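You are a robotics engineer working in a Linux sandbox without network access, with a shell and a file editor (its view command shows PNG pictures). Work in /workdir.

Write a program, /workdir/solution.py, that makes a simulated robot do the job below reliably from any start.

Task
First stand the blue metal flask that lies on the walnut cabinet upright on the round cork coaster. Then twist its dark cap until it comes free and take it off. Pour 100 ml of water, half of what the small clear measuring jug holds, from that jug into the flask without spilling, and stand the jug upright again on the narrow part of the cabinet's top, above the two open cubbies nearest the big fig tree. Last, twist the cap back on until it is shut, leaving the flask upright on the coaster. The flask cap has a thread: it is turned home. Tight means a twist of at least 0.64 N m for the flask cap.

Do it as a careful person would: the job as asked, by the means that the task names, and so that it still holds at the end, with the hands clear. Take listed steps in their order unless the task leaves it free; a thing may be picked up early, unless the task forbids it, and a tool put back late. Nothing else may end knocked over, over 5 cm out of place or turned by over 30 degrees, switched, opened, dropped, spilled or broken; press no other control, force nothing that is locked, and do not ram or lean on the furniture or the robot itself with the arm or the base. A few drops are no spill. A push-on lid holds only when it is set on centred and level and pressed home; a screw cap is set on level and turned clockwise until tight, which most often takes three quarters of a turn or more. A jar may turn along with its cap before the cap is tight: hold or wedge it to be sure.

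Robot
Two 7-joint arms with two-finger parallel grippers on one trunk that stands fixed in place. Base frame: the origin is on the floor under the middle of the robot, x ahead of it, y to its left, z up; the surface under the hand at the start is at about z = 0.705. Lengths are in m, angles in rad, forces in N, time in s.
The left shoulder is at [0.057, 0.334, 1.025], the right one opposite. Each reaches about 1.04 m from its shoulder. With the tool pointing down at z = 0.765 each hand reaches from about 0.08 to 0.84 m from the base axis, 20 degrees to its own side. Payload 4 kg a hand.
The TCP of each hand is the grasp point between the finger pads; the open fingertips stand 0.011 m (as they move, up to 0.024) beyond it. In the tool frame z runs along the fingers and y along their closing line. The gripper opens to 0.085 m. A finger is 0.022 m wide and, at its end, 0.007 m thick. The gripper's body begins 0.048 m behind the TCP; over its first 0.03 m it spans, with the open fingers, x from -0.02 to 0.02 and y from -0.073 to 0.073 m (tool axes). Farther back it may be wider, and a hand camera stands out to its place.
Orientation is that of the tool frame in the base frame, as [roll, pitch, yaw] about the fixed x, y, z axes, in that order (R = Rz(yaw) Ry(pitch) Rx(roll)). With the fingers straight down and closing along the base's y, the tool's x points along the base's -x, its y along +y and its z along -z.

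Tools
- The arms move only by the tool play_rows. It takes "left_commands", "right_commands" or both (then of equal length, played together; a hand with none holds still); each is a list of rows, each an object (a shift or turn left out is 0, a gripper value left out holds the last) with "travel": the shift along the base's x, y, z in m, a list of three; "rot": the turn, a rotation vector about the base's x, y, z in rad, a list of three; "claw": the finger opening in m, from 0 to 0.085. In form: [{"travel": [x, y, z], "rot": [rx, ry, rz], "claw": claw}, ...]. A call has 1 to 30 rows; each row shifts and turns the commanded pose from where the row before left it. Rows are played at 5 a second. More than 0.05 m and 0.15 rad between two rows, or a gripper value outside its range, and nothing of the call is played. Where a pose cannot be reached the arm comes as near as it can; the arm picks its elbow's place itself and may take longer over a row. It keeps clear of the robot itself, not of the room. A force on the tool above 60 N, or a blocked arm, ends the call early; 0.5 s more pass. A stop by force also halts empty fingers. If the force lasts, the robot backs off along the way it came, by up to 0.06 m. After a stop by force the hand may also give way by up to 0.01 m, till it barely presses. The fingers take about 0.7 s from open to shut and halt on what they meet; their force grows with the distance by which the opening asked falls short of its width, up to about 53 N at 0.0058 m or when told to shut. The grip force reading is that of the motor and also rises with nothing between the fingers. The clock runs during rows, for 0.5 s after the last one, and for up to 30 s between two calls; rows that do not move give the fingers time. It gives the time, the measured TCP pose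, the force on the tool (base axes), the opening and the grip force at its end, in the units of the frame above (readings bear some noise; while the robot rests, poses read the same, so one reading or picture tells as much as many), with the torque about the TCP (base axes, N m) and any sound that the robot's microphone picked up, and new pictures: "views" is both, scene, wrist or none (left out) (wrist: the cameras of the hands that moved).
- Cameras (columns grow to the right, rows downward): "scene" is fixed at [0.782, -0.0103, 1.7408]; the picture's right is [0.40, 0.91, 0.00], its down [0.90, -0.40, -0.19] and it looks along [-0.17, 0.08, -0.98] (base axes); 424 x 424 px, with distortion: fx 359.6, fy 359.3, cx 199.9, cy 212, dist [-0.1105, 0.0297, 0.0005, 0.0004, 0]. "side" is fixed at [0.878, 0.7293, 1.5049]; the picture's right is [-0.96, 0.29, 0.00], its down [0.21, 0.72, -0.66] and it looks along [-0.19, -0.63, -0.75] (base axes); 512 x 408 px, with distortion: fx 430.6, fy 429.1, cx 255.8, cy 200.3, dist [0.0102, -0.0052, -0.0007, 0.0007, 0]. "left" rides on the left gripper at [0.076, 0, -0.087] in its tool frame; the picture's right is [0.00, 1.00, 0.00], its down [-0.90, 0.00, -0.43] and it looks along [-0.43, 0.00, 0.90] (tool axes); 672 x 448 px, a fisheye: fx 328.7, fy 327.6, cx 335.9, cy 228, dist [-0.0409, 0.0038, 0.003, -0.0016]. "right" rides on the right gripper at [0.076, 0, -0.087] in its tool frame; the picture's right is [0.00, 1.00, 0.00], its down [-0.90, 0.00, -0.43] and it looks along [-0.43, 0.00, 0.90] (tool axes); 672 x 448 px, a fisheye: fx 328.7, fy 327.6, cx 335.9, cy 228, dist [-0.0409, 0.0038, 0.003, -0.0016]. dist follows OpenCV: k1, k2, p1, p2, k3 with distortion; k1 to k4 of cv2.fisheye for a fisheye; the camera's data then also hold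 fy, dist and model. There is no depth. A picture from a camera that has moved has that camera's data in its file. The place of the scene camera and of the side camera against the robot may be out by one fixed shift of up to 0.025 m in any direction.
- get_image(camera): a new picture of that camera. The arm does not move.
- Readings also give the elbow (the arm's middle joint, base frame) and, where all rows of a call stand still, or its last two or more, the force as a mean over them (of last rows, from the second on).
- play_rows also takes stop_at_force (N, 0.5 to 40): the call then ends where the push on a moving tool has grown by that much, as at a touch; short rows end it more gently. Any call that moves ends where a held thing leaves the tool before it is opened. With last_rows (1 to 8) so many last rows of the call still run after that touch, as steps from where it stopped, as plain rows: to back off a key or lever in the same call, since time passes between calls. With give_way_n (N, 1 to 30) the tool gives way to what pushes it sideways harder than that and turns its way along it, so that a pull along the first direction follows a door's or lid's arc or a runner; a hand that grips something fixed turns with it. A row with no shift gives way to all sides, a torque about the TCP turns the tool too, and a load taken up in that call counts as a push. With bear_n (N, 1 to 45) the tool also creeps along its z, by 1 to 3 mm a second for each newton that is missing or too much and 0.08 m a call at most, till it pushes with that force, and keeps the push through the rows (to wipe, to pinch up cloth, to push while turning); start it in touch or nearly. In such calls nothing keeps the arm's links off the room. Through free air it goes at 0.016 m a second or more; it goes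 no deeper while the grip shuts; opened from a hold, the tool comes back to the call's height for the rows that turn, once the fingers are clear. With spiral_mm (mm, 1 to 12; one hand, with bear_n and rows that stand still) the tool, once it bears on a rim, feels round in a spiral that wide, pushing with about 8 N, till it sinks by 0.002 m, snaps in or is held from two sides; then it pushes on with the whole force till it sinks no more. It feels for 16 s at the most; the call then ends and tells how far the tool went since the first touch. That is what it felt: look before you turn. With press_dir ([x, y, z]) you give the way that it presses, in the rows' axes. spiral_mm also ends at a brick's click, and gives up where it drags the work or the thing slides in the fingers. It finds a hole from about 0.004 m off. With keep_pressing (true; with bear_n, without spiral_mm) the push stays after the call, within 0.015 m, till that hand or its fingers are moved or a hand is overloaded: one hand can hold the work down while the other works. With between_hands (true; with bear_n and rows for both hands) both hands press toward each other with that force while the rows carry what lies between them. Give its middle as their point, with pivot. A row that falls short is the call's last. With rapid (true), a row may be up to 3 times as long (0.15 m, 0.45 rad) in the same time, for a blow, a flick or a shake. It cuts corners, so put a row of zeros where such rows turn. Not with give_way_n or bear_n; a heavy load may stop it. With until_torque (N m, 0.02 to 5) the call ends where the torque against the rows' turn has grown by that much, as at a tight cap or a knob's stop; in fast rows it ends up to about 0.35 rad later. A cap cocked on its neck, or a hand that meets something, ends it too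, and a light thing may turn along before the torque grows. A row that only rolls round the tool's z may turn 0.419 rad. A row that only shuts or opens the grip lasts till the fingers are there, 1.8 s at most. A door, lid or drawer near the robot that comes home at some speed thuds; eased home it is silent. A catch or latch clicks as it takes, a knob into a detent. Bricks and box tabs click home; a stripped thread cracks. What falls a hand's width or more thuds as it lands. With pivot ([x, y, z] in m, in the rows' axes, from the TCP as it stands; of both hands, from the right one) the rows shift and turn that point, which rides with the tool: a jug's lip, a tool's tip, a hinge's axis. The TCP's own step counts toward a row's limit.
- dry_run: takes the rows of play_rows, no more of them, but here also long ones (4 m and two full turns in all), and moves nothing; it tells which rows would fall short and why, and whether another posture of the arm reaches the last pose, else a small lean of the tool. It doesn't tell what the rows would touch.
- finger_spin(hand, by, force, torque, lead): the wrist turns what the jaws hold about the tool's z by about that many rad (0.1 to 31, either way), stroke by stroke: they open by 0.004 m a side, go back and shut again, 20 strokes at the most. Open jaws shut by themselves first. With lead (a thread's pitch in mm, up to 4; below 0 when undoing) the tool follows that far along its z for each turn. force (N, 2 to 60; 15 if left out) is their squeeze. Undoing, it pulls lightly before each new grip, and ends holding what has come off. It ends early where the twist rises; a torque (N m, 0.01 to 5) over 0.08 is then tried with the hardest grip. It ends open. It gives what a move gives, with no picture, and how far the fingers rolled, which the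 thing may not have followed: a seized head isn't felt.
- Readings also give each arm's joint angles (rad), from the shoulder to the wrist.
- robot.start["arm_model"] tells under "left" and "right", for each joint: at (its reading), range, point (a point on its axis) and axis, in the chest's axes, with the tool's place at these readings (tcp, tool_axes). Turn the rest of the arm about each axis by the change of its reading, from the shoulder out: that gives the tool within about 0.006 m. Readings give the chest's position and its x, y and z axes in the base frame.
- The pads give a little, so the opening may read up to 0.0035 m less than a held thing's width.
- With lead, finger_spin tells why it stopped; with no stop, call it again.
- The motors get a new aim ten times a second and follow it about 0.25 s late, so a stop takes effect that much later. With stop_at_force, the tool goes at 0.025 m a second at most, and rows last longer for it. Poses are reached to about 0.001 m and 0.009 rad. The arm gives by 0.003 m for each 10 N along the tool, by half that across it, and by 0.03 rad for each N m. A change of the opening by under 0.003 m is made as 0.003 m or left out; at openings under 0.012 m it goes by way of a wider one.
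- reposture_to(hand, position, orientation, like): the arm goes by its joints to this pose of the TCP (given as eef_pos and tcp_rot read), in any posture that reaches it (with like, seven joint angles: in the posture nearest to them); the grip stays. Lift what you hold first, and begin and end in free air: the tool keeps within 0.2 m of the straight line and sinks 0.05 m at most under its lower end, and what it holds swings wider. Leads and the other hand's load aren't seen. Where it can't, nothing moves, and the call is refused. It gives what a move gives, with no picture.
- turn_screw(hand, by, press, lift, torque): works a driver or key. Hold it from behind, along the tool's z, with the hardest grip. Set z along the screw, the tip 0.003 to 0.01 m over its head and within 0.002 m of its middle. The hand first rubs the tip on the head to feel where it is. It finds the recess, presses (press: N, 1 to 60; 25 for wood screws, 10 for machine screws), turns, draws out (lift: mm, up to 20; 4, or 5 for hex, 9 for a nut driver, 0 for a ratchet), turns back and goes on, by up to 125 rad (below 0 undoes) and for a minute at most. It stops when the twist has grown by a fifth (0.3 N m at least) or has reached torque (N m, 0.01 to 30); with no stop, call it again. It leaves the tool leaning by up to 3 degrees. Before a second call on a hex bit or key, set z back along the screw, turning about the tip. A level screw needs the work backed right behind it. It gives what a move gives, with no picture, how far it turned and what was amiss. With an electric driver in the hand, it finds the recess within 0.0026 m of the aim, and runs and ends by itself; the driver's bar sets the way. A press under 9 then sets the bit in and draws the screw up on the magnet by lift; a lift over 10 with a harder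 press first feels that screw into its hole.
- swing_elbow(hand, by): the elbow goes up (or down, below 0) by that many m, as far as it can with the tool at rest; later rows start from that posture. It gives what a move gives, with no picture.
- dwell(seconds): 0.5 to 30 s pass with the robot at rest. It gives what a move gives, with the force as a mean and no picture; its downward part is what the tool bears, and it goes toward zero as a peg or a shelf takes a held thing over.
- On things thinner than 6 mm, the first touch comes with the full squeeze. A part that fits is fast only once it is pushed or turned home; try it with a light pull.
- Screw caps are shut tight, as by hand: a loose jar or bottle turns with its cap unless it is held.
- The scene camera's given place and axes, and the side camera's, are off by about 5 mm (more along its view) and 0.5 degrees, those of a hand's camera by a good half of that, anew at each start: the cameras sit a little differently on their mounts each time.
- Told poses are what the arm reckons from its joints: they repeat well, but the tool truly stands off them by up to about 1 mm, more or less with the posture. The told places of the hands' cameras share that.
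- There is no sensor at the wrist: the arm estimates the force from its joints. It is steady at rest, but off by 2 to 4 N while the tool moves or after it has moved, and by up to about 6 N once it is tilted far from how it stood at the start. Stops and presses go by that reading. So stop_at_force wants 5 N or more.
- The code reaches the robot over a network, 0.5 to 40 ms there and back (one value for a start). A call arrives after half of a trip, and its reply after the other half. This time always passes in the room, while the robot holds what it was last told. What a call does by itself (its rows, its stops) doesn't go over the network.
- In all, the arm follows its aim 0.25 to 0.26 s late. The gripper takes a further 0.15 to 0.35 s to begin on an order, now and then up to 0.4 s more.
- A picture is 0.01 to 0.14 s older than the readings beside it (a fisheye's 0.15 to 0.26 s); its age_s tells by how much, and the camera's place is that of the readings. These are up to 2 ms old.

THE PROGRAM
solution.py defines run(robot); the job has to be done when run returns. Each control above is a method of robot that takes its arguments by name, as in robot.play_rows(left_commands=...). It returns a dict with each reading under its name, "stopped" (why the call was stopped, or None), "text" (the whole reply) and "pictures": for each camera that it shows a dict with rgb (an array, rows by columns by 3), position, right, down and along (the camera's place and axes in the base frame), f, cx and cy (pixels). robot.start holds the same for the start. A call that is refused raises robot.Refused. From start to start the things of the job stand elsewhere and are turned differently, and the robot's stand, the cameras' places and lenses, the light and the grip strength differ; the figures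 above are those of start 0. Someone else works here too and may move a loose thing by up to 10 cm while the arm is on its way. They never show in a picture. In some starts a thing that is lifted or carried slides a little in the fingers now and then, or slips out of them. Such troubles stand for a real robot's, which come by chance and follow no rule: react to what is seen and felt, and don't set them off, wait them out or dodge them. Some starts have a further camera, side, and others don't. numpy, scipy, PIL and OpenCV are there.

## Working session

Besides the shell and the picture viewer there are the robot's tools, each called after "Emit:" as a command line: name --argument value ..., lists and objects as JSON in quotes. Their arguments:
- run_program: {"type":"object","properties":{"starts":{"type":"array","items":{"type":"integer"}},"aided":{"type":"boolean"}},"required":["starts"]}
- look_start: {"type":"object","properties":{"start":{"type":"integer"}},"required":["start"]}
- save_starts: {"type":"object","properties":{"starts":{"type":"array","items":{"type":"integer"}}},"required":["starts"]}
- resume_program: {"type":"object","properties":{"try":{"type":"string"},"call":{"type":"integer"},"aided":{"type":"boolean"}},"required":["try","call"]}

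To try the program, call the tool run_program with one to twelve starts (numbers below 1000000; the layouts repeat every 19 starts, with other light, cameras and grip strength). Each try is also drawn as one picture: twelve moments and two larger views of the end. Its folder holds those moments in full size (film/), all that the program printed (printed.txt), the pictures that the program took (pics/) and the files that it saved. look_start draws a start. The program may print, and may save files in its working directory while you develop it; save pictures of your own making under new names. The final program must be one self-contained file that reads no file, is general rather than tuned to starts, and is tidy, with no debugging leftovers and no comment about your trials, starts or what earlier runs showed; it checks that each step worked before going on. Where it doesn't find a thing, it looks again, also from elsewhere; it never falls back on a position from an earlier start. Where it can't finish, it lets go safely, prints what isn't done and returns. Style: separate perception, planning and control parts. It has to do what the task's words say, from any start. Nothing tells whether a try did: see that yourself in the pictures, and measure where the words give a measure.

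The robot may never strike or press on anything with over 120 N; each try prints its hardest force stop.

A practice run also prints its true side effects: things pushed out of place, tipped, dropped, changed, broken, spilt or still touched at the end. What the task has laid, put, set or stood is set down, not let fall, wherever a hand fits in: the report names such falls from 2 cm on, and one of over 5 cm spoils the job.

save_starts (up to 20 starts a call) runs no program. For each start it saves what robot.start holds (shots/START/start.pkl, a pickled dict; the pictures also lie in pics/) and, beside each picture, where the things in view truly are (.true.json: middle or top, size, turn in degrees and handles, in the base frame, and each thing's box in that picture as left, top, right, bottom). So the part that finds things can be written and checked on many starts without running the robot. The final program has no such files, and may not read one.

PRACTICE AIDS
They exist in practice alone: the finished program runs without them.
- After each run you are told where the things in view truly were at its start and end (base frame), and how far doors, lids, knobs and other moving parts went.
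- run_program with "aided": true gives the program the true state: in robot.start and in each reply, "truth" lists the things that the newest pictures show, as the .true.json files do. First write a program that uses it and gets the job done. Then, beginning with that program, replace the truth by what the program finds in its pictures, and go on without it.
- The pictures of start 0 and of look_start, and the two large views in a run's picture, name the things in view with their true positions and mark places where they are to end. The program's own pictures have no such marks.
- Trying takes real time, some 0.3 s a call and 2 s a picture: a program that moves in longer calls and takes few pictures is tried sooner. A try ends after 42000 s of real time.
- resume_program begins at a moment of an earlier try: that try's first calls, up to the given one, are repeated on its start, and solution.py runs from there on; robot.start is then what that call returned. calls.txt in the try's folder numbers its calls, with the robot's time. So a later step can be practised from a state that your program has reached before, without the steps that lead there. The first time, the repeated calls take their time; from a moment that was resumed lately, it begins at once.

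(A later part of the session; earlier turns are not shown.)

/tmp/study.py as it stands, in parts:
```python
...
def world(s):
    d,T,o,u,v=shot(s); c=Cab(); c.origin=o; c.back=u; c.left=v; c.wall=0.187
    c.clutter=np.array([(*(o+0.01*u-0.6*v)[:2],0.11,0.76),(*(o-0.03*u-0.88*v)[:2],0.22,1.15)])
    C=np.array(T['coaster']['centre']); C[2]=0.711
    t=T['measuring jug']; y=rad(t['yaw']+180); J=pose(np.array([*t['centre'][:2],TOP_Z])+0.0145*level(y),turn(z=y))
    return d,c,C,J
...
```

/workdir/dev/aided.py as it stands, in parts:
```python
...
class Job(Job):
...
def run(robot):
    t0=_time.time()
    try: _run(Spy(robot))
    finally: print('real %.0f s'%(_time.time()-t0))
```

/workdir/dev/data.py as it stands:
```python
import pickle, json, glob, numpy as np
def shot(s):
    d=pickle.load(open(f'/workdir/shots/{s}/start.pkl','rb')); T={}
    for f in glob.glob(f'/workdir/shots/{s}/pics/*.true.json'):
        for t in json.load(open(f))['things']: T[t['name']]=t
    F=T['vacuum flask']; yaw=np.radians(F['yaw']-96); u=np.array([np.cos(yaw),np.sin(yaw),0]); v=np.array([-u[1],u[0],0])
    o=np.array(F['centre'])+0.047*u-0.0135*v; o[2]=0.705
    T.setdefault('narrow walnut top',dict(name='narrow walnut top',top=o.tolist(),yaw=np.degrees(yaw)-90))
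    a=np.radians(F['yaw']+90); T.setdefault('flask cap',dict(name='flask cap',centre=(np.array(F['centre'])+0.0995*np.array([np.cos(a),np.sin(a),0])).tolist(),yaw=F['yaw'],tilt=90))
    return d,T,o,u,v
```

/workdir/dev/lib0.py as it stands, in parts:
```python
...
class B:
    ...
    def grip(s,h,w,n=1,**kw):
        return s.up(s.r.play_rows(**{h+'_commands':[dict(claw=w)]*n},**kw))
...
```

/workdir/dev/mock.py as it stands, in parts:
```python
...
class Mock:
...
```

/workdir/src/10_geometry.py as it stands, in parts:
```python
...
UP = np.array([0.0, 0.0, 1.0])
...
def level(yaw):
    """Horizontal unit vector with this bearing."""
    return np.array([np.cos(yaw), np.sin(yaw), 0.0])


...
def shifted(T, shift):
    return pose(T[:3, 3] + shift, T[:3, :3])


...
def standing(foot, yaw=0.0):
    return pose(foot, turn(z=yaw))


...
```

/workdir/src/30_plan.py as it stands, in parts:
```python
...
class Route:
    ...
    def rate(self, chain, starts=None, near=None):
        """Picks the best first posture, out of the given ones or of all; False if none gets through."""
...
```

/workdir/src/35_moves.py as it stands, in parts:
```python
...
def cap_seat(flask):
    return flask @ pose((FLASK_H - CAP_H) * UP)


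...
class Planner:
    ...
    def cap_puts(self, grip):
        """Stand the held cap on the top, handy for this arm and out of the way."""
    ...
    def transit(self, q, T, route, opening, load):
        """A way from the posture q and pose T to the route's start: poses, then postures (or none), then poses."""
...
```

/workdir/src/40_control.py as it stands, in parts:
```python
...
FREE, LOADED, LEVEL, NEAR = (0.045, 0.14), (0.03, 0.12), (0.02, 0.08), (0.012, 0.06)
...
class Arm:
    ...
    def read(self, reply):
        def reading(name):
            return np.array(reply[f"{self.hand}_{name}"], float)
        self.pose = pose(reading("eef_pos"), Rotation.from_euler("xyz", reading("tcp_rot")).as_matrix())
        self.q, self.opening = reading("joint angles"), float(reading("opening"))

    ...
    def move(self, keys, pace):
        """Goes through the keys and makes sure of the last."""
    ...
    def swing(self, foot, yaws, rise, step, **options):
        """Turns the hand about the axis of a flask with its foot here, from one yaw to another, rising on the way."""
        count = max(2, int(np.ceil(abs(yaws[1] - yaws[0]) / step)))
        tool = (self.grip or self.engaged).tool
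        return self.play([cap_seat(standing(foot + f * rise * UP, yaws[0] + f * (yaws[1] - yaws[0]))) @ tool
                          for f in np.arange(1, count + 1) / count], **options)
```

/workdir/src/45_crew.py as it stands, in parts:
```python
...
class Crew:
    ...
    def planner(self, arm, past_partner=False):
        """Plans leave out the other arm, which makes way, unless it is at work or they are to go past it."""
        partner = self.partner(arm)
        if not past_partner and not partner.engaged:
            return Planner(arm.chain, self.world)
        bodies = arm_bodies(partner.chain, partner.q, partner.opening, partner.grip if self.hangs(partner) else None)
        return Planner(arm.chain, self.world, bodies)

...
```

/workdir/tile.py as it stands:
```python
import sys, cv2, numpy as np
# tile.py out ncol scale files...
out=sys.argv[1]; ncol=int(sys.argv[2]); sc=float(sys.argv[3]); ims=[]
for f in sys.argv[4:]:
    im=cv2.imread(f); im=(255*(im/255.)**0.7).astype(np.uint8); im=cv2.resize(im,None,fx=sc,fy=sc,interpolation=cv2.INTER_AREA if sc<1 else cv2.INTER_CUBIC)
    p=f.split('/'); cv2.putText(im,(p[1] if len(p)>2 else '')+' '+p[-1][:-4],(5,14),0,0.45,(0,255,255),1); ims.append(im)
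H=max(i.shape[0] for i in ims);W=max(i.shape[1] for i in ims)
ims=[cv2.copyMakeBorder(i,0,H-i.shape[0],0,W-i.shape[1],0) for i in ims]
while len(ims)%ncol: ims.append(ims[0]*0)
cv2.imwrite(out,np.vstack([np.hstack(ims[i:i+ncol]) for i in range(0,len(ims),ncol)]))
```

```bash
cd /workdir && export OMP_NUM_THREADS=1 && LIMIT=60 python3 dev/mock.py -v 12 | cut -c1-200 | head -90
```

```text
  #1 t1.5 play l n5 [0.5636, 0.5098, 0.9697] o0.0850 F[0, 0, 0] M[0, 0, 0] q[-0.07, 0.62, 0.49, 1.29, -0.29, 1.31, -2.54] | lag[0, 0, 0] flask[0.516, 0.704, 0.738] y-219 
STEP share_out worker None t2
STEP stand_flask worker left t2
  #2 t5.4 play r n17 [0.6327, 0.2825, 1.1245] o0.0850 F[0, 0, 0] M[0, 0, 0] q[0.5, 0.88, -0.11, 0.85, -1.11, 0.88, 1.45] | lag[0, 0, 0]
  #3 t11.9 play l n30 [0.4926, 0.6145, 0.865] o0.0850 F[0, 0, 0] M[0, 0, 0] q[-0.81, 0.59, -0.42, 1.79, 0.6, 0.64, 0.99] | lag[0, 0, 0]
  #4 t14.4 play l n10 [0.4703, 0.6475, 0.832] o0.0850 F[0, 0, 0] M[0, 0, 0] q[-1.01, 0.67, -0.59, 1.91, 1.06, 0.53, 1.93] | lag[0, 0, 0]
  #5 t16.9 play l n10 [0.4918, 0.6741, 0.738] o0.0850 F[0, 0, 0] M[0, 0, 0] q[-0.87, 0.87, -0.38, 1.84, 1.31, 0.37, 1.7] | lag[0, 0, 0]
  #6 t18.6 play l n1 [0.4918, 0.6741, 0.738] o0.0650 F[0, 0, 0] M[0, 0, 0] q[-0.87, 0.87, -0.38, 1.84, 1.31, 0.37, 1.7] | lag[0, 0, 0]
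  #7 t25.1 play l n30 [0.6657, 0.6938, 0.955] o0.0650 F[0, 0, 0] M[0, 0, 0] q[-1.46, 1.22, -1.18, 1.47, -0.1, 0.35, 1.53] | lag[0, 0, 0] HELD flask d[0, 0, 0] dt0 | flask
  #8 t26.0 play l n2 [0.676, 0.695, 0.955] o0.0650 F[0, 0, 0] M[0, 0, 0] q[-1.46, 1.29, -1.21, 1.44, -0.15, 0.36, 1.5] | lag[0, 0, 0] HELD flask d[0, 0, 0] dt0 | flask[0.
  #9 t28.3 play l n9 [0.676, 0.695, 0.876] o0.0650 F[0, 0, 0] M[0, 0, 0] q[-1.46, 1.45, -1.21, 1.44, -0.1, 0.31, 1.6] | lag[0, 0, 0] HELD flask d[0, 0, 0] dt0 | flask[0.6
  #10 t31.0 play l n11 [0.676, 0.695, 0.849] o0.0650 F[0, 0, 0] M[0, 0, 0] q[-1.46, 1.51, -1.2, 1.42, -0.08, 0.3, 1.64] | lag[0, 0, 0] HELD flask d[0, 0, 0] dt0 | flask[0
  #11 t32.7 play l n1 [0.676, 0.695, 0.849] o0.0850 F[0, 0, 0] M[0, 0, 0] q[-1.46, 1.51, -1.2, 1.42, -0.08, 0.3, 1.64] | lag[0, 0, 0] flask[0.6761, 0.695, 0.8106] y-186 t
  #12 t35.2 play l n10 [0.585, 0.7183, 0.8832] o0.0850 F[0, 0, 0] M[0, 0, 0] q[-1.67, 1.43, -1.22, 1.56, -0.08, 0.39, 1.64] | lag[0, 0, 0]
STEP open_flask worker left t35
  #13 t37.3 play r n8 [0.6152, 0.1161, 1.3103] o0.0850 F[0, 0, 0] M[0, 0, 0] q[0.27, 0.61, -0.06, 0.77, -1.05, 1.27, 1.22] | lag[0, 0, 0]
  #14 t41.3 repo l n0 [0.5682, 0.8587, 0.8375] o0.0850 F[0, 0, 0] M[0, 0, 0] q[-1.55, 1.24, -0.84, 1.62, 0.83, -0.29, 0.57] |
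  #15 t45.3 repo l n0 [0.5573, 0.7013, 0.9118] o0.0850 F[0, 0, 0] M[0, 0, 0] q[-1.43, 1.06, -0.46, 1.68, 1.73, -0.97, -0.49] |
  #16 t46.8 play l n5 [0.5813, 0.7192, 0.7918] o0.0850 F[0, 0, 0] M[0, 0, 0] q[-1.37, 1.34, -0.42, 1.48, 1.74, -0.97, -0.39] | lag[0, 0, 0]
  #17 t49.3 play l n10 [0.6761, 0.695, 0.771] o0.0850 F[0, 0, 0] M[0, 0, 0] q[-1.2, 1.42, -0.48, 1.34, 1.66, -0.87, -0.41] | lag[0, 0, 0]
  #18 t51.0 play l n1 [0.6761, 0.695, 0.771] o0.0650 F[0, 0, 0] M[0, 0, 0] q[-1.2, 1.42, -0.48, 1.34, 1.66, -0.87, -0.41] | lag[0, 0, 0]
  #19 t57.5 play l n30 [0.6676, 0.4695, 1.045] o0.0650 F[0, 0, 0] M[0, 0, 0] q[-1.13, 0.74, -0.69, 1.92, 1.36, -0.72, -0.45] | lag[0, 0, 0] HELD flask d[-2, 0, 0] dt0 | f
  #20 t62.4 play l n22 [0.6648, 0.0559, 1.045] o0.0650 F[0, 0, 0] M[0, 0, 0] q[-0.25, 0.67, -0.66, 2.04, 0.41, -0.72, 0.17] | lag[0, 0, 0] HELD flask d[-2, 0, 0] dt0 | fl
  #21 t67.5 play l n23 [0.6648, 0.0559, 0.79] o0.0650 F[0, 0, 0] M[0, 0, 0] q[-0.12, 1.31, -0.45, 1.96, 0.54, -1.19, 0.43] | lag[0, 0, 0] HELD flask d[-2, 0, 0] dt0 | fla
  #22 t70.2 play l n11 [0.6648, 0.0559, 0.763] o0.0650 F[0, 0, 0] M[0, 0, 0] q[-0.11, 1.38, -0.43, 1.92, 0.56, -1.21, 0.44] | lag[0, 0, 0] HELD flask d[-2, 0, 0] dt0 | fl
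  #23 t74.2 repo r n0 [0.496, 0.0508, 1.0354] o0.0850 F[0, 0, 0] M[0, 0, 0] q[0.35, 0.71, -0.62, 0.99, 0.23, 1.46, -0.23] |
  #24 t78.2 repo r n0 [0.5717, 0.0532, 1.1012] o0.0850 F[0, 0, 0] M[0, 0, 0] q[0.43, 0.8, -1.18, 1.22, 1.51, 1.65, -1.67] |
  #25 t79.7 play r n5 [0.5958, 0.0711, 0.9812] o0.0850 F[0, 0, 0] M[0, 0, 0] q[0.45, 0.97, -1.1, 1.32, 1.63, 1.54, -1.86] | lag[0, 0, 0]
  #26 t82.2 play r n10 [0.6648, 0.0559, 0.9105] o0.0850 F[0, 0, 0] M[0, 0, 0] q[0.39, 1.11, -1.03, 1.26, 1.73, 1.4, -1.83] | lag[0, 0, 0]
  #27 t83.9 play r n1 [0.6648, 0.0559, 0.9105] o0.0650 F[0, 0, 0] M[0, 0, 0] q[0.39, 1.11, -1.03, 1.26, 1.73, 1.4, -1.83] | lag[0, 0, 0]
  #28 t87.0 play r n13 [0.6648, 0.0559, 0.9115] o0.0650 F[0, 0, 0] M[0, 0, 0] q[-0.21, 1.39, -1.57, 1.25, 1.12, 0.89, 0.4] | lag[0, 0, 0] HELD cap d[-3, 0, 3] dt0 | cap[0
  #29 t88.7 play r n1 [0.6648, 0.0559, 0.9115] o0.0850 F[0, 0, 0] M[0, 0, 0] q[-0.21, 1.39, -1.57, 1.25, 1.12, 0.89, 0.4] | lag[0, 0, 0]
  #30 t91.6 play r n12 [0.6648, 0.0559, 0.9115] o0.0850 F[0, 0, 0] M[0, 0, 0] q[0.44, 1.03, -0.86, 1.26, 1.61, 1.29, -1.84] | lag[0, 0, 0]
  #31 t93.3 play r n1 [0.6648, 0.0559, 0.9115] o0.0650 F[0, 0, 0] M[0, 0, 0] q[0.44, 1.03, -0.86, 1.26, 1.61, 1.29, -1.84] | lag[0, 0, 0]
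  #32 t96.4 play r n13 [0.6648, 0.0559, 0.9125] o0.0650 F[0, 0, 0] M[0, 0, 0] q[-0.22, 1.36, -1.52, 1.25, 1.05, 0.85, 0.43] | lag[0, 0, 0] HELD cap d[-3, 0, 3] dt0 | cap[
  #33 t98.1 play r n1 [0.6648, 0.0559, 0.9125] o0.0850 F[0, 0, 0] M[0, 0, 0] q[-0.22, 1.36, -1.52, 1.25, 1.05, 0.85, 0.43] | lag[0, 0, 0]
  #34 t101.0 play r n12 [0.6648, 0.0559, 0.9125] o0.0850 F[0, 0, 0] M[0, 0, 0] q[0.52, 0.96, -0.66, 1.26, 1.46, 1.17, -1.83] | lag[0, 0, 0]
  #35 t102.7 play r n1 [0.6648, 0.0559, 0.9125] o0.0650 F[0, 0, 0] M[0, 0, 0] q[0.52, 0.96, -0.66, 1.26, 1.46, 1.17, -1.83] | lag[0, 0, 0]
  #36 t105.8 play r n13 [0.6648, 0.0559, 0.9135] o0.0650 F[0, 0, 0] M[0, 0, 0] q[-0.21, 1.33, -1.47, 1.25, 1.0, 0.82, 0.46] | lag[0, 0, 0] HELD cap d[-3, 0, 3] dt0 | cap[
  #37 t107.5 play r n1 [0.6648, 0.0559, 0.9135] o0.0850 F[0, 0, 0] M[0, 0, 0] q[-0.21, 1.33, -1.47, 1.25, 1.0, 0.82, 0.46] | lag[0, 0, 0]
  #38 t110.4 play r n12 [0.6648, 0.0559, 0.9135] o0.0850 F[0, 0, 0] M[0, 0, 0] q[0.62, 0.91, -0.43, 1.27, 1.31, 1.04, -1.8] | lag[0, 0, 0]
  #39 t112.1 play r n1 [0.6648, 0.0559, 0.9135] o0.0650 F[0, 0, 0] M[0, 0, 0] q[0.62, 0.91, -0.43, 1.27, 1.31, 1.04, -1.8] | lag[0, 0, 0]
  #40 t115.2 play r n13 [0.6648, 0.0559, 0.9145] o0.0650 F[0, 0, 0] M[0, 0, 0] q[-0.21, 1.32, -1.45, 1.25, 0.96, 0.81, 0.47] | lag[0, 0, 0] HELD cap d[-3, 0, 3] dt0 | cap
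  #41 t116.7 play r n5 [0.6648, 0.0559, 0.9165] o0.0650 F[0, 0, 0] M[0, 0, 0] q[-0.21, 1.31, -1.45, 1.25, 0.96, 0.81, 0.47] | lag[0, 0, -6] HELD cap d[-5, 0, 5] dt0 |
  #42 t118.2 play r n5 [0.6648, 0.0559, 0.9145] o0.0650 F[0, 0, 0] M[0, 0, 0] q[-0.21, 1.32, -1.45, 1.25, 0.96, 0.81, 0.47] | lag[0, 0, 0] HELD cap d[-3, 0, 3] dt0 |
  #43 t119.9 play r n1 [0.6648, 0.0559, 0.9145] o0.0850 F[0, 0, 0] M[0, 0, 0] q[-0.21, 1.32, -1.45, 1.25, 0.96, 0.81, 0.47] | lag[0, 0, 0]
  #44 t122.8 play r n12 [0.6648, 0.0559, 0.9145] o0.0850 F[0, 0, 0] M[0, 0, 0] q[0.7, 0.88, -0.26, 1.27, 1.18, 0.95, -1.76] | lag[0, 0, 0]
  #45 t124.5 play r n1 [0.6648, 0.0559, 0.9145] o0.0650 F[0, 0, 0] M[0, 0, 0] q[0.7, 0.88, -0.26, 1.27, 1.18, 0.95, -1.76] | lag[0, 0, 0]
  #46 t127.6 play r n13 [0.6648, 0.0559, 0.9155] o0.0650 F[0, 0, 0] M[0, 0, 0] q[-0.21, 1.31, -1.44, 1.25, 0.95, 0.81, 0.48] | lag[0, 0, 0] HELD cap d[-3, 0, 3] dt0 | cap
  #47 t129.1 play r n5 [0.6648, 0.0559, 0.9175] o0.0650 F[0, 0, 0] M[0, 0, 0] q[-0.21, 1.31, -1.44, 1.25, 0.95, 0.81, 0.48] | lag[0, 0, -6] HELD cap d[-5, 0, 5] dt0 |
  #48 t130.6 play r n5 [0.6648, 0.0559, 0.9155] o0.0650 F[0, 0, 0] M[0, 0, 0] q[-0.21, 1.31, -1.44, 1.25, 0.95, 0.81, 0.48] | lag[0, 0, 0] HELD cap d[-3, 0, 3] dt0 |
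  #49 t132.3 play r n1 [0.6648, 0.0559, 0.9155] o0.0850 F[0, 0, 0] M[0, 0, 0] q[-0.21, 1.31, -1.44, 1.25, 0.95, 0.81, 0.48] | lag[0, 0, 0]
  #50 t135.2 play r n12 [0.6648, 0.0559, 0.9155] o0.0850 F[0, 0, 0] M[0, 0, 0] q[0.73, 0.87, -0.2, 1.27, 1.13, 0.92, -1.74] | lag[0, 0, 0]
  #51 t136.9 play r n1 [0.6648, 0.0559, 0.9155] o0.0650 F[0, 0, 0] M[0, 0, 0] q[0.73, 0.87, -0.2, 1.27, 1.13, 0.92, -1.74] | lag[0, 0, 0]
  #52 t140.0 play r n13 [0.6648, 0.0559, 0.9165] o0.0650 F[0, 0, 0] M[0, 0, 0] q[-0.21, 1.31, -1.44, 1.25, 0.95, 0.81, 0.48] | lag[0, 0, 0] HELD cap d[-3, 0, 3] dt0 | cap
  #53 t141.5 play r n5 [0.6648, 0.0559, 0.9245] o0.0650 F[0, 0, 0] M[0, 0, 0] q[-0.21, 1.3, -1.45, 1.24, 0.94, 0.82, 0.48] | lag[0, 0, 0] HELD cap d[-3, 0, 3] dt0 | cap[0
  #54 t143.0 play r n5 [0.6648, 0.0559, 0.9605] o0.0650 F[0, 0, 0] M[0, 0, 0] q[-0.2, 1.25, -1.48, 1.2, 0.91, 0.88, 0.48] | lag[0, 0, 0] HELD cap d[-3, 0, 3] dt0 | cap[0.
  #55 t145.9 play r n12 [0.6648, 0.0559, 0.9605] o0.0650 F[0, 0, 0] M[0, 0, 0] q[0.65, 0.83, -0.37, 1.22, 1.18, 1.05, -1.68] | lag[0, 0, 0] HELD cap d[-3, 0, 3] dt0 |
  #56 t147.4 play r n5 [0.5672, 0.0775, 0.9605] o0.0650 F[0, 0, 0] M[0, 0, 0] q[0.79, 0.75, -0.37, 1.4, 1.18, 1.12, -1.88] | lag[0, 0, 0] HELD cap d[-3, 0, 3] dt0 | cap[0
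Trouble: the right hand finds no way to a place for the cap.
  #57 t148.9 play r n5 [0.5672, 0.0775, 1.0005] o0.0650 F[0, 0, 0] M[0, 0, 0] q[0.78, 0.7, -0.4, 1.35, 1.14, 1.17, -1.79] | lag[0, 0, 0] HELD cap d[-3, 0, 3] dt0 | cap[0.
Trouble: the right hand finds no way to a place for the cap.
  #58 t150.4 play r n5 [0.5672, 0.0775, 1.0405] o0.0650 F[0, 0, 0] M[0, 0, 0] q[0.77, 0.66, -0.42, 1.28, 1.1, 1.23, -1.69] | lag[0, 0, 0] HELD cap d[-3, 0, 3] dt0 | cap[0
Trouble: the right hand finds no way to a place for the cap.
  #59 t151.9 play r n5 [0.5672, 0.0775, 1.0805] o0.0650 F[0, 0, 0] M[0, 0, 0] q[0.77, 0.64, -0.43, 1.2, 1.07, 1.3, -1.6] | lag[0, 0, 0] HELD cap d[-3, 0, 3] dt0 | cap[0.5
Trouble: the right hand finds no way to a place for the cap.
  #60 t153.4 play r n5 [0.5672, 0.0775, 1.1205] o0.0650 F[0, 0, 0] M[0, 0, 0] q[0.77, 0.62, -0.44, 1.1, 1.04, 1.37, -1.51] | lag[0, 0, 0] HELD cap d[-3, 0, 3] dt0 | cap[0
Trouble: the right hand finds no way to a place for the cap.
  #61 t154.9 play r n5 [0.5672, 0.0775, 1.1605] o0.0650 F[0, 0, 0] M[0, 0, 0] q[0.79, 0.61, -0.45, 0.99, 1.02, 1.45, -1.42] | lag[0, 0, 0] HELD cap d[-3, 0, 3] dt0 | cap[
Trouble: the right hand finds no way to a place for the cap.
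  #62 t156.4 play r n5 [0.5672, 0.0775, 1.2005] o0.0650 F[0, 0, 0] M[0, 0, 0] q[0.81, 0.61, -0.45, 0.85, 1.02, 1.53, -1.31] | lag[0, 0, 0] HELD cap d[-3, 0, 3] dt0 | cap[
Trouble: the right hand finds no way to a place for the cap.
  #63 t157.9 play r n5 [0.5672, 0.0775, 1.2405] o0.0650 F[0, 0, 0] M[0, 0, 0] q[0.84, 0.64, -0.44, 0.67, 1.03, 1.63, -1.2] | lag[0, 0, 0] HELD cap d[-3, 0, 3] dt0 | cap[0
Trouble: the right hand finds no way to a place for the cap.
  #64 t159.4 play r n5 [0.5672, 0.0775, 1.2805] o0.0650 F[0, 0, 0] M[0, 0, 0] q[0.9, 0.7, -0.42, 0.4, 1.06, 1.74, -1.04] | lag[0, 0, 0] HELD cap d[-3, 0, 3] dt0 | cap[0.5
  #65 t160.9 play r n5 [0.5495, 0.1013, 1.0626] o0.0650 F[0, 0, 0] M[0, 0, 0] q[1.13, 1.34, -0.1, 0.03, 1.32, 2.04, 0.15] | lag[-18, 24, -258] HELD cap d[-3, 0, 3] dt-79 
  #66 t166.6 play r n26 [0.5495, 0.1013, 1.0621] o0.0650 F[0, 0, 0] M[0, 0, 0] q[1.13, 1.35, -0.08, 0.03, 1.31, 2.04, 0.15] | lag[0, 0, 0] HELD cap d[-3, 0, 3] dt-79 | ca
Not done: stand the flask on the coaster; pour 100 ml into it; stand the jug on the narrow top; shut the flask again.
real 28 s
12 sim 167 real 28 repo 4 shaN stal opel  ['Trouble: the right hand finds no way to a place for the cap.', 'Trouble: the right hand finds no way to a place for the cap.', 'Trouble: the right hand find
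```

```bash
cd /workdir && cat src/20_views.py src/22_shapes.py
```

```text
# ----------------------------------------------------------------------------------------------
# Perception: pictures, and fitting the outline of a known shape to them
# ----------------------------------------------------------------------------------------------

class View:
    """A picture, the pose of its camera, and balls that may hide things from it."""

    def __init__(self, picture, place, blocks=np.zeros((0, 4)), shrink=1):
        self.place, self.blocks = place, blocks[np.linalg.norm(blocks[:, :3] - place[:3, 3], axis=1) > blocks[:, 3] + 0.01]
        self.focal, self.centre = np.array([[picture["f"], picture["fy"]], [picture["cx"], picture["cy"]]]) / shrink
        self.dist, self.fisheye = picture["dist"], picture["model"] == "fisheye"
        self.rgb = cv2.GaussianBlur(np.asarray(picture["rgb"], np.float32), (0, 0), 0.8 * shrink)[::shrink, ::shrink].copy()

    def project(self, points):
        x, y, z = np.moveaxis((points - self.place[:3, 3]) @ self.place[:3, :3], -1, 0)
        k = self.dist
        if self.fisheye:
            r = np.hypot(x, y) + 1e-12
            angle = np.minimum(np.arctan2(r, z), 1.5)
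            scale = angle * np.polyval([*k[::-1], 1], angle ** 2) / r
            u, v = x * scale, y * scale
        else:
            a, b = np.clip([x, y] / np.maximum(z, 1e-6), -1.2, 1.2)
            r2 = a * a + b * b
            scale = np.polyval([k[4], k[1], k[0], 1], r2) + 2 * (k[2] * b + k[3] * a)
            u, v = a * scale + k[3] * r2, b * scale + k[2] * r2
        return np.stack([u, v], -1) * self.focal + self.centre

    def colours(self, pixels):
        flat = np.asarray(pixels, np.float32).reshape(-1, 2)
        rows = np.resize(flat, (len(flat) // 512 + 1, 512, 2))
        found = cv2.remap(self.rgb, rows, None, cv2.INTER_LINEAR, borderMode=cv2.BORDER_REPLICATE)
        return found.reshape(-1, 3)[:len(flat)].reshape(*pixels.shape[:-1], 3)

    def shows(self, points):
        """Whether points lie within the picture with nothing before them."""
        pixels = self.project(points)
        shown = ((pixels > 3) & (pixels < np.array(self.rgb.shape[1::-1]) - 4)).all(-1)
        if self.fisheye:
            shown &= np.linalg.norm(pixels - self.centre, axis=-1) < 1.02 * self.focal[0]
        rays, centres = points - self.place[:3, 3], self.blocks[:, :3] - self.place[:3, 3]
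        along = unit(rays) @ centres.T
        before = (along > 0) & (along < np.linalg.norm(rays, axis=-1)[..., None])
        return shown & ~(before & ((centres ** 2).sum(1) - along ** 2 < self.blocks[:, 3] ** 2)).any(-1)


class Edge:
    """Points of an edge with its direction and its outer side there, and the change of colour that marks it."""

    def __init__(self, cue, points, along, out, visible=True):
        self.cue, self.visible = cue, visible
        self.points, self.along, self.out = np.broadcast_arrays(points, along, out)


class Outline:
    """The edges of a shape as one view shows them, for a stack of poses."""

    def __init__(self, view, shape, poses):
        self.view, turned = view, np.swapaxes(poses[:, :3, :3], 1, 2)
        edges = list(shape((turned @ (view.place[:3, 3] - poses[:, :3, 3])[..., None])[..., 0]))
        counts = [edge.points.shape[-2] for edge in edges]
        self.cues = [(edge.cue, slice(end - n, end)) for edge, n, end in zip(edges, counts, np.cumsum(counts))]
        points, along, out = (np.concatenate([getattr(edge, name) @ turned for edge in edges], 1)
                              for name in ("points", "along", "out"))
        points += poses[:, None, :3, 3]
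        self.pixels = view.project(points)
        along, out = (view.project(points + 1e-3 * unit(d)) - self.pixels for d in (along, out))
        normals = unit(along[..., ::-1] * [1, -1] + 1e-9)
        self.normals = np.where((normals * out).sum(-1, keepdims=True) < 0, -normals, normals)
        visible = [np.broadcast_to(edge.visible, (len(poses), n)) for edge, n in zip(edges, counts)]
        self.shown = view.shows(points) & np.concatenate(visible, 1)

    def responses(self, offsets, width, poses=slice(None)):
        """How much the picture looks like each point's edge, at these offsets (px) across it."""
        inside, outside = (self.view.colours(self.pixels[poses, :, None] + self.normals[poses, :, None] * (offsets + d)[:, None])
                           for d in (-width, width))
        return np.concatenate([cue(inside[:, part], outside[:, part]) for cue, part in self.cues], 1)


class Fit:
    """Seeks the parameters under which a shape's edges lie on those of the pictures.

    model maps a stack of parameters to the shape and its poses; spreads tell how far each may be off.
    """

    WIDTH, STEP = 1.5, 0.5

    def __init__(self, views, model, spreads, searches=(1.0, 0.3)):
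        self.views, self.model, self.spreads = views, model, np.array(spreads, float)
        self.x, self.random = np.zeros(len(spreads)), np.random.default_rng(0)
        for scale in searches:
            self.search(scale)
        for _ in range(3):
            self.polish()
        self.values = self.x * self.spreads
        self.pose = model(self.values[None])[1][0]

    def measure(self, scale):
        """Offsets across the edges, the responses there, and how the parameters move each point across its edge."""
        shape, poses = self.model((self.x + np.vstack([0 * self.x, 0.02 * np.eye(len(self.x))])) * self.spreads)
        outlines = [Outline(view, shape, poses) for view in self.views]
        slopes = np.concatenate([(((o.pixels[1:] - o.pixels[0]) * o.normals[0]).sum(-1).T / 0.02)[o.shown[0]] for o in outlines])
        reach = int(np.clip(2.5 * scale * np.linalg.norm(slopes, axis=1).max(initial=0), 3, 90))
        offsets = np.arange(-reach, reach + self.STEP, self.STEP)
        responses = [o.responses(offsets, self.WIDTH, slice(1))[0, o.shown[0]] for o in outlines]
        return offsets, np.concatenate(responses), slopes

    def search(self, scale):
        """Tries many changes of the parameters on ever sharper responses, and keeps the best."""
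        offsets, responses, slopes = self.measure(scale)
        seeds, rows = np.zeros((1, len(self.x))), np.arange(len(slopes))
        if not len(rows):
            return
        for spread in scale * np.array([1, 0.4, 0.16, 0.06]):
            blur = 0.25 * spread * np.median(np.linalg.norm(slopes, axis=1)) / self.STEP
            wide = ndimage.maximum_filter1d(np.tanh(responses), int(2 * blur) | 1, axis=1)
            wide = ndimage.gaussian_filter1d(wide, max(blur, 1.0), axis=1, mode="constant")
            tries = np.vstack([seeds, np.resize(seeds, (1500, len(self.x))) + spread * self.random.normal(size=(1500, len(self.x)))])
            columns = np.clip(np.rint((tries @ slopes.T - offsets[0]) / self.STEP).astype(int), 0, len(offsets) - 1)
            scores = wide[rows, columns].mean(1) - 0.004 * ((self.x + tries) ** 2).sum(1)
            seeds = tries[np.argsort(-scores)[:25]]
        self.x = self.x + seeds[0]

    def polish(self):
        """Least squares on the edges found close by; also rates the fit."""
        offsets, responses, slopes = self.measure(0.0)
        step = np.zeros(len(self.x))
        for _ in range(4):
            near = responses * np.exp(-0.5 * ((offsets - (slopes @ step)[:, None]) / 2.0) ** 2)
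            strength = near.max(1, initial=0)
            peak = np.maximum(responses - 0.6 * strength[:, None], 0) * (np.abs(offsets - offsets[near.argmax(1), None]) < 1.6)
            found = peak @ offsets / (peak.sum(1) + 1e-9)
            support = np.tanh(strength) / (1 + ((found - slopes @ step) / 1.2) ** 4)
            weights = support ** 2 / 1.5 ** 2
            normal = slopes.T @ (weights[:, None] * slopes) + np.eye(len(step))
            step = np.linalg.solve(normal, slopes.T @ (weights * found) - self.x)
        self.x = self.x + step
        self.count, self.score, self.evidence = len(support), support.sum() / (len(support) + 10), (support - 0.3).sum()
        self.errors = np.sqrt(np.diag(np.linalg.inv(normal))) * self.spreads


def nudged(T, values, centre=None):
    """A stack of poses: T shifted and turned by each row of six values, along and about the axes of centre."""
    centre = T if centre is None else centre
    moves = np.tile(np.eye(4), (len(values), 1, 1))
    moves[:, :3, 3], moves[:, :3, :3] = values[:, :3], Rotation.from_rotvec(values[:, 3:6]).as_matrix()
    return centre @ moves @ inverse(centre) @ T


def rise(inside, outside):
    """Step of each colour across an edge, against the brightness about it."""
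    return (inside - outside) / (ndimage.uniform_filter1d((inside + outside).mean(-1, keepdims=True), 25, axis=-2) / 2 + 10)


def contrast(inside, outside):
    return np.linalg.norm(rise(inside, outside), axis=-1) / 0.4
# ----------------------------------------------------------------------------------------------
# Perception: colours, and the edges that each thing shows to eyes (n, 3) in its own frame
# ----------------------------------------------------------------------------------------------

def shares(rgb):
    """Each colour's share of the brightness: red, green, blue."""
    return np.moveaxis((rgb + 3) / (rgb.sum(-1, keepdims=True) + 9), -1, 0)


def is_blue(rgb):
    red, green, blue = shares(rgb)
    return (blue - red > 0.10) & (blue > green)


def is_warm(rgb):
    red, green, blue = shares(rgb)
    return (red - blue > 0.025) & (red > green - 0.01)


def is_cork(rgb):
    red, _, blue = shares(rgb)
    return is_warm(rgb) & (red - blue > 0.08)


def is_dark(rgb):
    return ~is_cork(rgb) & (rgb.max(-1) < 80)


def is_pale(rgb):
    return np.ptp(shares(rgb), axis=0) < 0.10


def bluer(inside, outside):
    return contrast(inside, outside) * np.clip(0.2 + (shares(inside)[2] - shares(outside)[2]) / 0.05, 0, 1)


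def warmer(inside, outside):
    (r0, _, b0), (r1, _, b1) = shares(inside), shares(outside)
    return contrast(inside, outside) * np.clip((r0 - b0 - r1 + b1) / 0.05, 0, 1)


def brighter(inside, outside):
    return np.maximum(rise(inside, outside).mean(-1), 0) / 0.3


def darker(inside, outside):
    return np.maximum(-rise(inside, outside).min(-1), 0) / 0.3


def cork(inside, outside):
    return np.maximum(rise(inside, outside)[..., 0], 0) / 0.4 * is_warm(inside)


def hazier(inside, outside):
    """Clear plastic and water lift the weakest colour of what lies behind them."""
    weakest = (rgb.min(-1, keepdims=True) for rgb in (inside, outside))
    return np.maximum(rise(*weakest)[..., 0], 0) / 0.12


def clearer(inside, outside):
    return hazier(outside, inside)


def straight(cue, corners, spacing, across):
    """Edges from corner to corner; their outer side lies to the right when seen against across."""
    corners = np.array(corners, float)
    for a, b in zip(corners, corners[1:]):
        n = max(3, int(np.linalg.norm(b - a) / spacing))
        yield Edge(cue, a + np.outer(fractions(n), b - a), b - a, np.cross(b - a, across))


class Cone:
    """An upright round body as seen from eyes: its two flanks, and the near and far arcs of its cross sections."""

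    def __init__(self, eyes, foot_radius, flare=0.0):
        self.radius, self.flare = foot_radius, flare
        self.toward, self.away, self.height = np.arctan2(eyes[:, 1:2], eyes[:, :1]), np.hypot(eyes[:, :1], eyes[:, 1:2]), eyes[:, 2:]
        self.grazing = (foot_radius + flare * self.height) / self.away

    def flanks(self, cue, low, high, n):
        z = low + (high - low) * fractions(n)
        for side in (1, -1):
            out = ring(1, 0, self.toward + side * np.arccos(np.clip(self.grazing, -1, 1)) + 0 * z)
            yield Edge(cue, (self.radius + self.flare * z)[:, None] * out + z[:, None] * UP, UP + self.flare * out, out,
                       np.abs(self.grazing) < 0.95)

    def arc(self, cue, z, n, far=False, end=0, radius=None, visible=True):
        """With end = 1 or -1 the arc bounds the body above or below; else its outer side is away from the axis."""
        angles = self.toward + around(n)
        out = ring(1, 0, angles)
        return Edge(cue, ring(radius or self.radius + self.flare * z, z, angles), np.cross(UP, out),
                    end * UP + 0.05 * out if end else out, visible & ((np.cos(around(n)) < self.grazing) == far))


# One half of the open gripper as its camera sees it, in mm in the tool frame.
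FINGER_LINES = [[(10.9, 0.6, -50.2), (11.2, 7.8, -48.5), (11.2, 14.9, -48.5)],
                [(17.0, 21.1, -58.3), (16.4, 30.1, -47.7)], [(-10.8, 42.6, -23.4), (-10.4, 42.6, 10.9)],
                [(-11.2, 42.7, 10.9), (6.0, 42.1, 10.8)], [(10.1, 42.6, 9.5), (10.1, 49.7, 10.2)],
                [(7.2, 56.0, 0.3), (7.2, 56.1, -21.7)], [(7.0, 62.9, -31.2), (7.4, 68.6, -32.9)],
                [(11.9, 74.2, -40.5), (11.8, 71.6, -61.3)], [(11.5, 43.8, 7.6), (11.6, 43.8, -24.4)]]


def finger_edges(eyes):
    for line, side in itertools.product(FINGER_LINES, (1, -1)):
        yield from straight(contrast, np.array(line) * [1e-3, side * 1e-3, 1e-3], 0.002, (side, 0, 0))


def cabinet_edges(eyes):
    """In the frame whose x points to the wall and whose y runs left along it."""
    d, l = Cabinet.HALF_DEPTH, Cabinet.HALF_LENGTH
    for edge in straight(warmer, [(d, -l - 0.2, 0), (d, l, 0), (-d, l, 0), (-d, -l, 0), (-d - 0.3, -l, 0)], 0.012, UP):
        edge.visible = (eyes - edge.points[0]) @ unit(edge.out[0])[:, None] < 0.15 * eyes[:, 2:]
        yield edge


def coaster_edges(eyes):
    """The origin is the middle of its upper face."""
    cone = Cone(eyes, COASTER_R - 0.0003)
    yield cone.arc(cork, 0.0, 72, far=True)
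    yield cone.arc(cork, -0.0014, 72)


def cap_edges(eyes, base=0.0):
    cone, top = Cone(eyes, FLASK_R - 0.0006), base + CAP_H - 0.0003
    above = cone.height > top + 0.08 * cone.away
    yield from cone.flanks(bluer, base + 0.003, top - 0.003, 6)
    yield cone.arc(darker, top, 48, far=True, end=1, visible=above)
    yield cone.arc(darker, top - 0.0023, 48, visible=above)
    yield cone.arc(contrast, top, 24, end=1, visible=~above)
    if not base:
        yield cone.arc(bluer, 0.0, 32, end=-1)


def flask_edges(eyes, capped, on_side):
    """On its side it shows the bright ring round its foot, which tells its ends apart."""
    cone = Cone(eyes, FLASK_R - 0.0003)
    if on_side:
        yield cone.arc(brighter, 0.0, 48, end=-1, radius=FLASK_R - 0.002)
    yield from cone.flanks(bluer, 0.012, SHOULDER_H - 0.003, 24)
    yield cone.arc(bluer, 0.0093, 32, end=-1, visible=cone.height > 0)
    yield cone.arc(darker, 0.0093, 32, end=-1, visible=cone.height <= 0)
    if capped:
        yield from cap_edges(eyes, FLASK_H - CAP_H)
    else:
        above = cone.height > MOUTH_H + 0.03
        yield cone.arc(bluer, SHOULDER_H, 36, end=1)
        yield cone.arc(brighter, MOUTH_H, 28, far=True, end=1, radius=NECK_R, visible=above)
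        for far in (False, True):
            yield cone.arc(darker, MOUTH_H, 28, far, radius=BORE_R, visible=above)


def rim_edge():
    """The jug's rim: a circle drawn out to a rounded spout."""
    radius, spout, angles = JUG_RIM_R + 0.002, 0.012, np.linspace(0, 2 * np.pi, 721)
    middle = JUG_LIP[0] + 0.001 - spout
    hull = np.where(middle * np.cos(angles)[:, None] + spout > radius,
                    ring(spout, JUG_H, angles) + [middle, 0, 0], ring(radius, JUG_H, angles))
    lengths = np.cumsum([0, *np.linalg.norm(np.diff(hull, axis=0), axis=1)])
    *points, outward = (np.interp(fractions(64) * lengths[-1], lengths, column) for column in (*hull.T, angles))
    return Edge(hazier, np.stack(points, -1), ring(1, 0, outward + np.pi / 2), ring(1, 0, outward))


def handle_edges(eyes):
    """The two sides of the jug's handle, a bent bar of oval section."""
    bend = np.linspace(0.2, np.pi / 2, 5)
    path = np.concatenate([np.linspace((-0.064, 0, 0.134), (-0.076, 0, 0.134), 3),
                           np.stack([-0.0785 - 0.0175 * np.sin(bend), 0 * bend, 0.1165 + 0.0175 * np.cos(bend)], 1),
                           np.linspace((-0.096, 0, 0.108), (-0.0934, 0, 0.036), 12)])
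    along = unit(np.gradient(path, axis=0))
    half_axes = np.stack([0.004 * np.cross(along, [0, 1, 0]), 0 * along + [0, 0.0112, 0]])
    out = unit(np.cross(along, eyes[:, None] - path))
    offset = np.einsum("enk,knj->enj", unit(np.einsum("enj,knj->enk", out, half_axes)), half_axes)
    return [Edge(hazier, path + side * offset, along, side * out) for side in (1, -1)]


def jug_edges(eyes, water, up):
    """water: the height of its surface on the jug's axis; up: the vertical in the jug's frame."""
    wall = Cone(eyes, JUG_FOOT_R, JUG_FLARE)
    yield rim_edge()
    yield from handle_edges(eyes)
    yield from wall.flanks(hazier, 0.01, JUG_H - 0.025, 14)
    yield wall.arc(hazier, JUG_FLOOR, 40, end=-1, radius=inner_radius(JUG_FLOOR), visible=wall.height > 0)
    in_sight = (up[:, 2:] > 0.95) & (wall.height > 0.06)
    for far, cue, visible in ((True, hazier, in_sight), (False, clearer, in_sight & (wall.height < 0.03 + 1.2 * wall.away))):
        edge = wall.arc(cue, water[:, None], 44, far, radius=inner_radius(water.mean()), visible=visible)
        edge.points = edge.points - (edge.points[..., :2] @ (up[:, :2] / np.maximum(up[:, 2:], 0.9))[..., None]) * UP
        yield edge
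```

```bash
cd /workdir && export OMP_NUM_THREADS=1 && cat > /tmp/d12.py <<'E'
import sys; sys.argv=['x']
exec(open('/workdir/dev/mock.py').read().split("if __name__")[0])
import io
class Stop(BaseException): pass
def tca(self,foot,yaws):
    tw=self.twister
    tw.move([cap_seat(standing(foot + 0.05 * UP, yaws[0])) @ tw.grip.tool], NEAR)
    tw.swing(foot + 0.05 * UP, yaws, 0.0, 0.14)
    tw.move([shifted(tw.aim, -0.10 * level(yaws[1]))], LOADED)
    pl=self.planner(tw); cab=self.world.cabinet
    rs=list(pl.cap_puts(tw.grip)); print(len(rs),'routes',file=sys.stderr)
    print('flask',((self.world.flask[:3,3]-cab.origin)@cab.back,(self.world.flask[:3,3]-cab.origin)@cab.left),file=sys.stderr)
    ok=[r for r in rs if r.rate(tw.chain)]
    print(len(ok),'ok',[(((r.goal[:3,3]-cab.origin)@cab.back).round(2),((r.goal[:3,3]-cab.origin)@cab.left).round(2)) for r in ok],file=sys.stderr)
    for r in ok[:8]: print(self.planner(tw,True).transit(tw.q,tw.aim,r,tw.opening,tw.grip) is not None,file=sys.stderr)
    for a in self.arms.values(): print(a.hand,((a.chain.shoulder-cab.origin)@cab.back,(a.chain.shoulder-cab.origin)@cab.left),file=sys.stderr)
    raise Stop
Job.take_cap_away=tca; Job.wind_down=lambda s:None
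with contextlib.redirect_stdout(io.StringIO()):
    try: run(Mock(12))
    except Stop: pass
E
python3 /tmp/d12.py
```

```text
135 routes
flask (np.float64(-0.400000000000001), np.float64(-0.5499999999999996))
0 ok []
left (np.float64(-0.6340457065953211), np.float64(0.07152235403704339))
right (np.float64(-1.100549505988209), np.float64(-0.39535479773631127))
```

```bash
cd /workdir && ls shots/12/pics shots/31/pics; python3 tile.py v/a.png 2 1.8 shots/12/pics/000_scene.png shots/0/pics/000_scene.png; ls v | head
```

```text
shots/12/pics:
000_left.json
000_left.png
000_left.true.json
000_right.json
000_right.png
000_right.true.json
000_scene.json
000_scene.png
000_scene.true.json
000_side.json
000_side.png
000_side.true.json

shots/31/pics:
000_left.json
000_left.png
000_left.true.json
000_right.json
000_right.png
000_right.true.json
000_scene.json
000_scene.png
000_scene.true.json
000_side.json
000_side.png
000_side.true.json
a.png
m1.png
m2.png
m3.png
```

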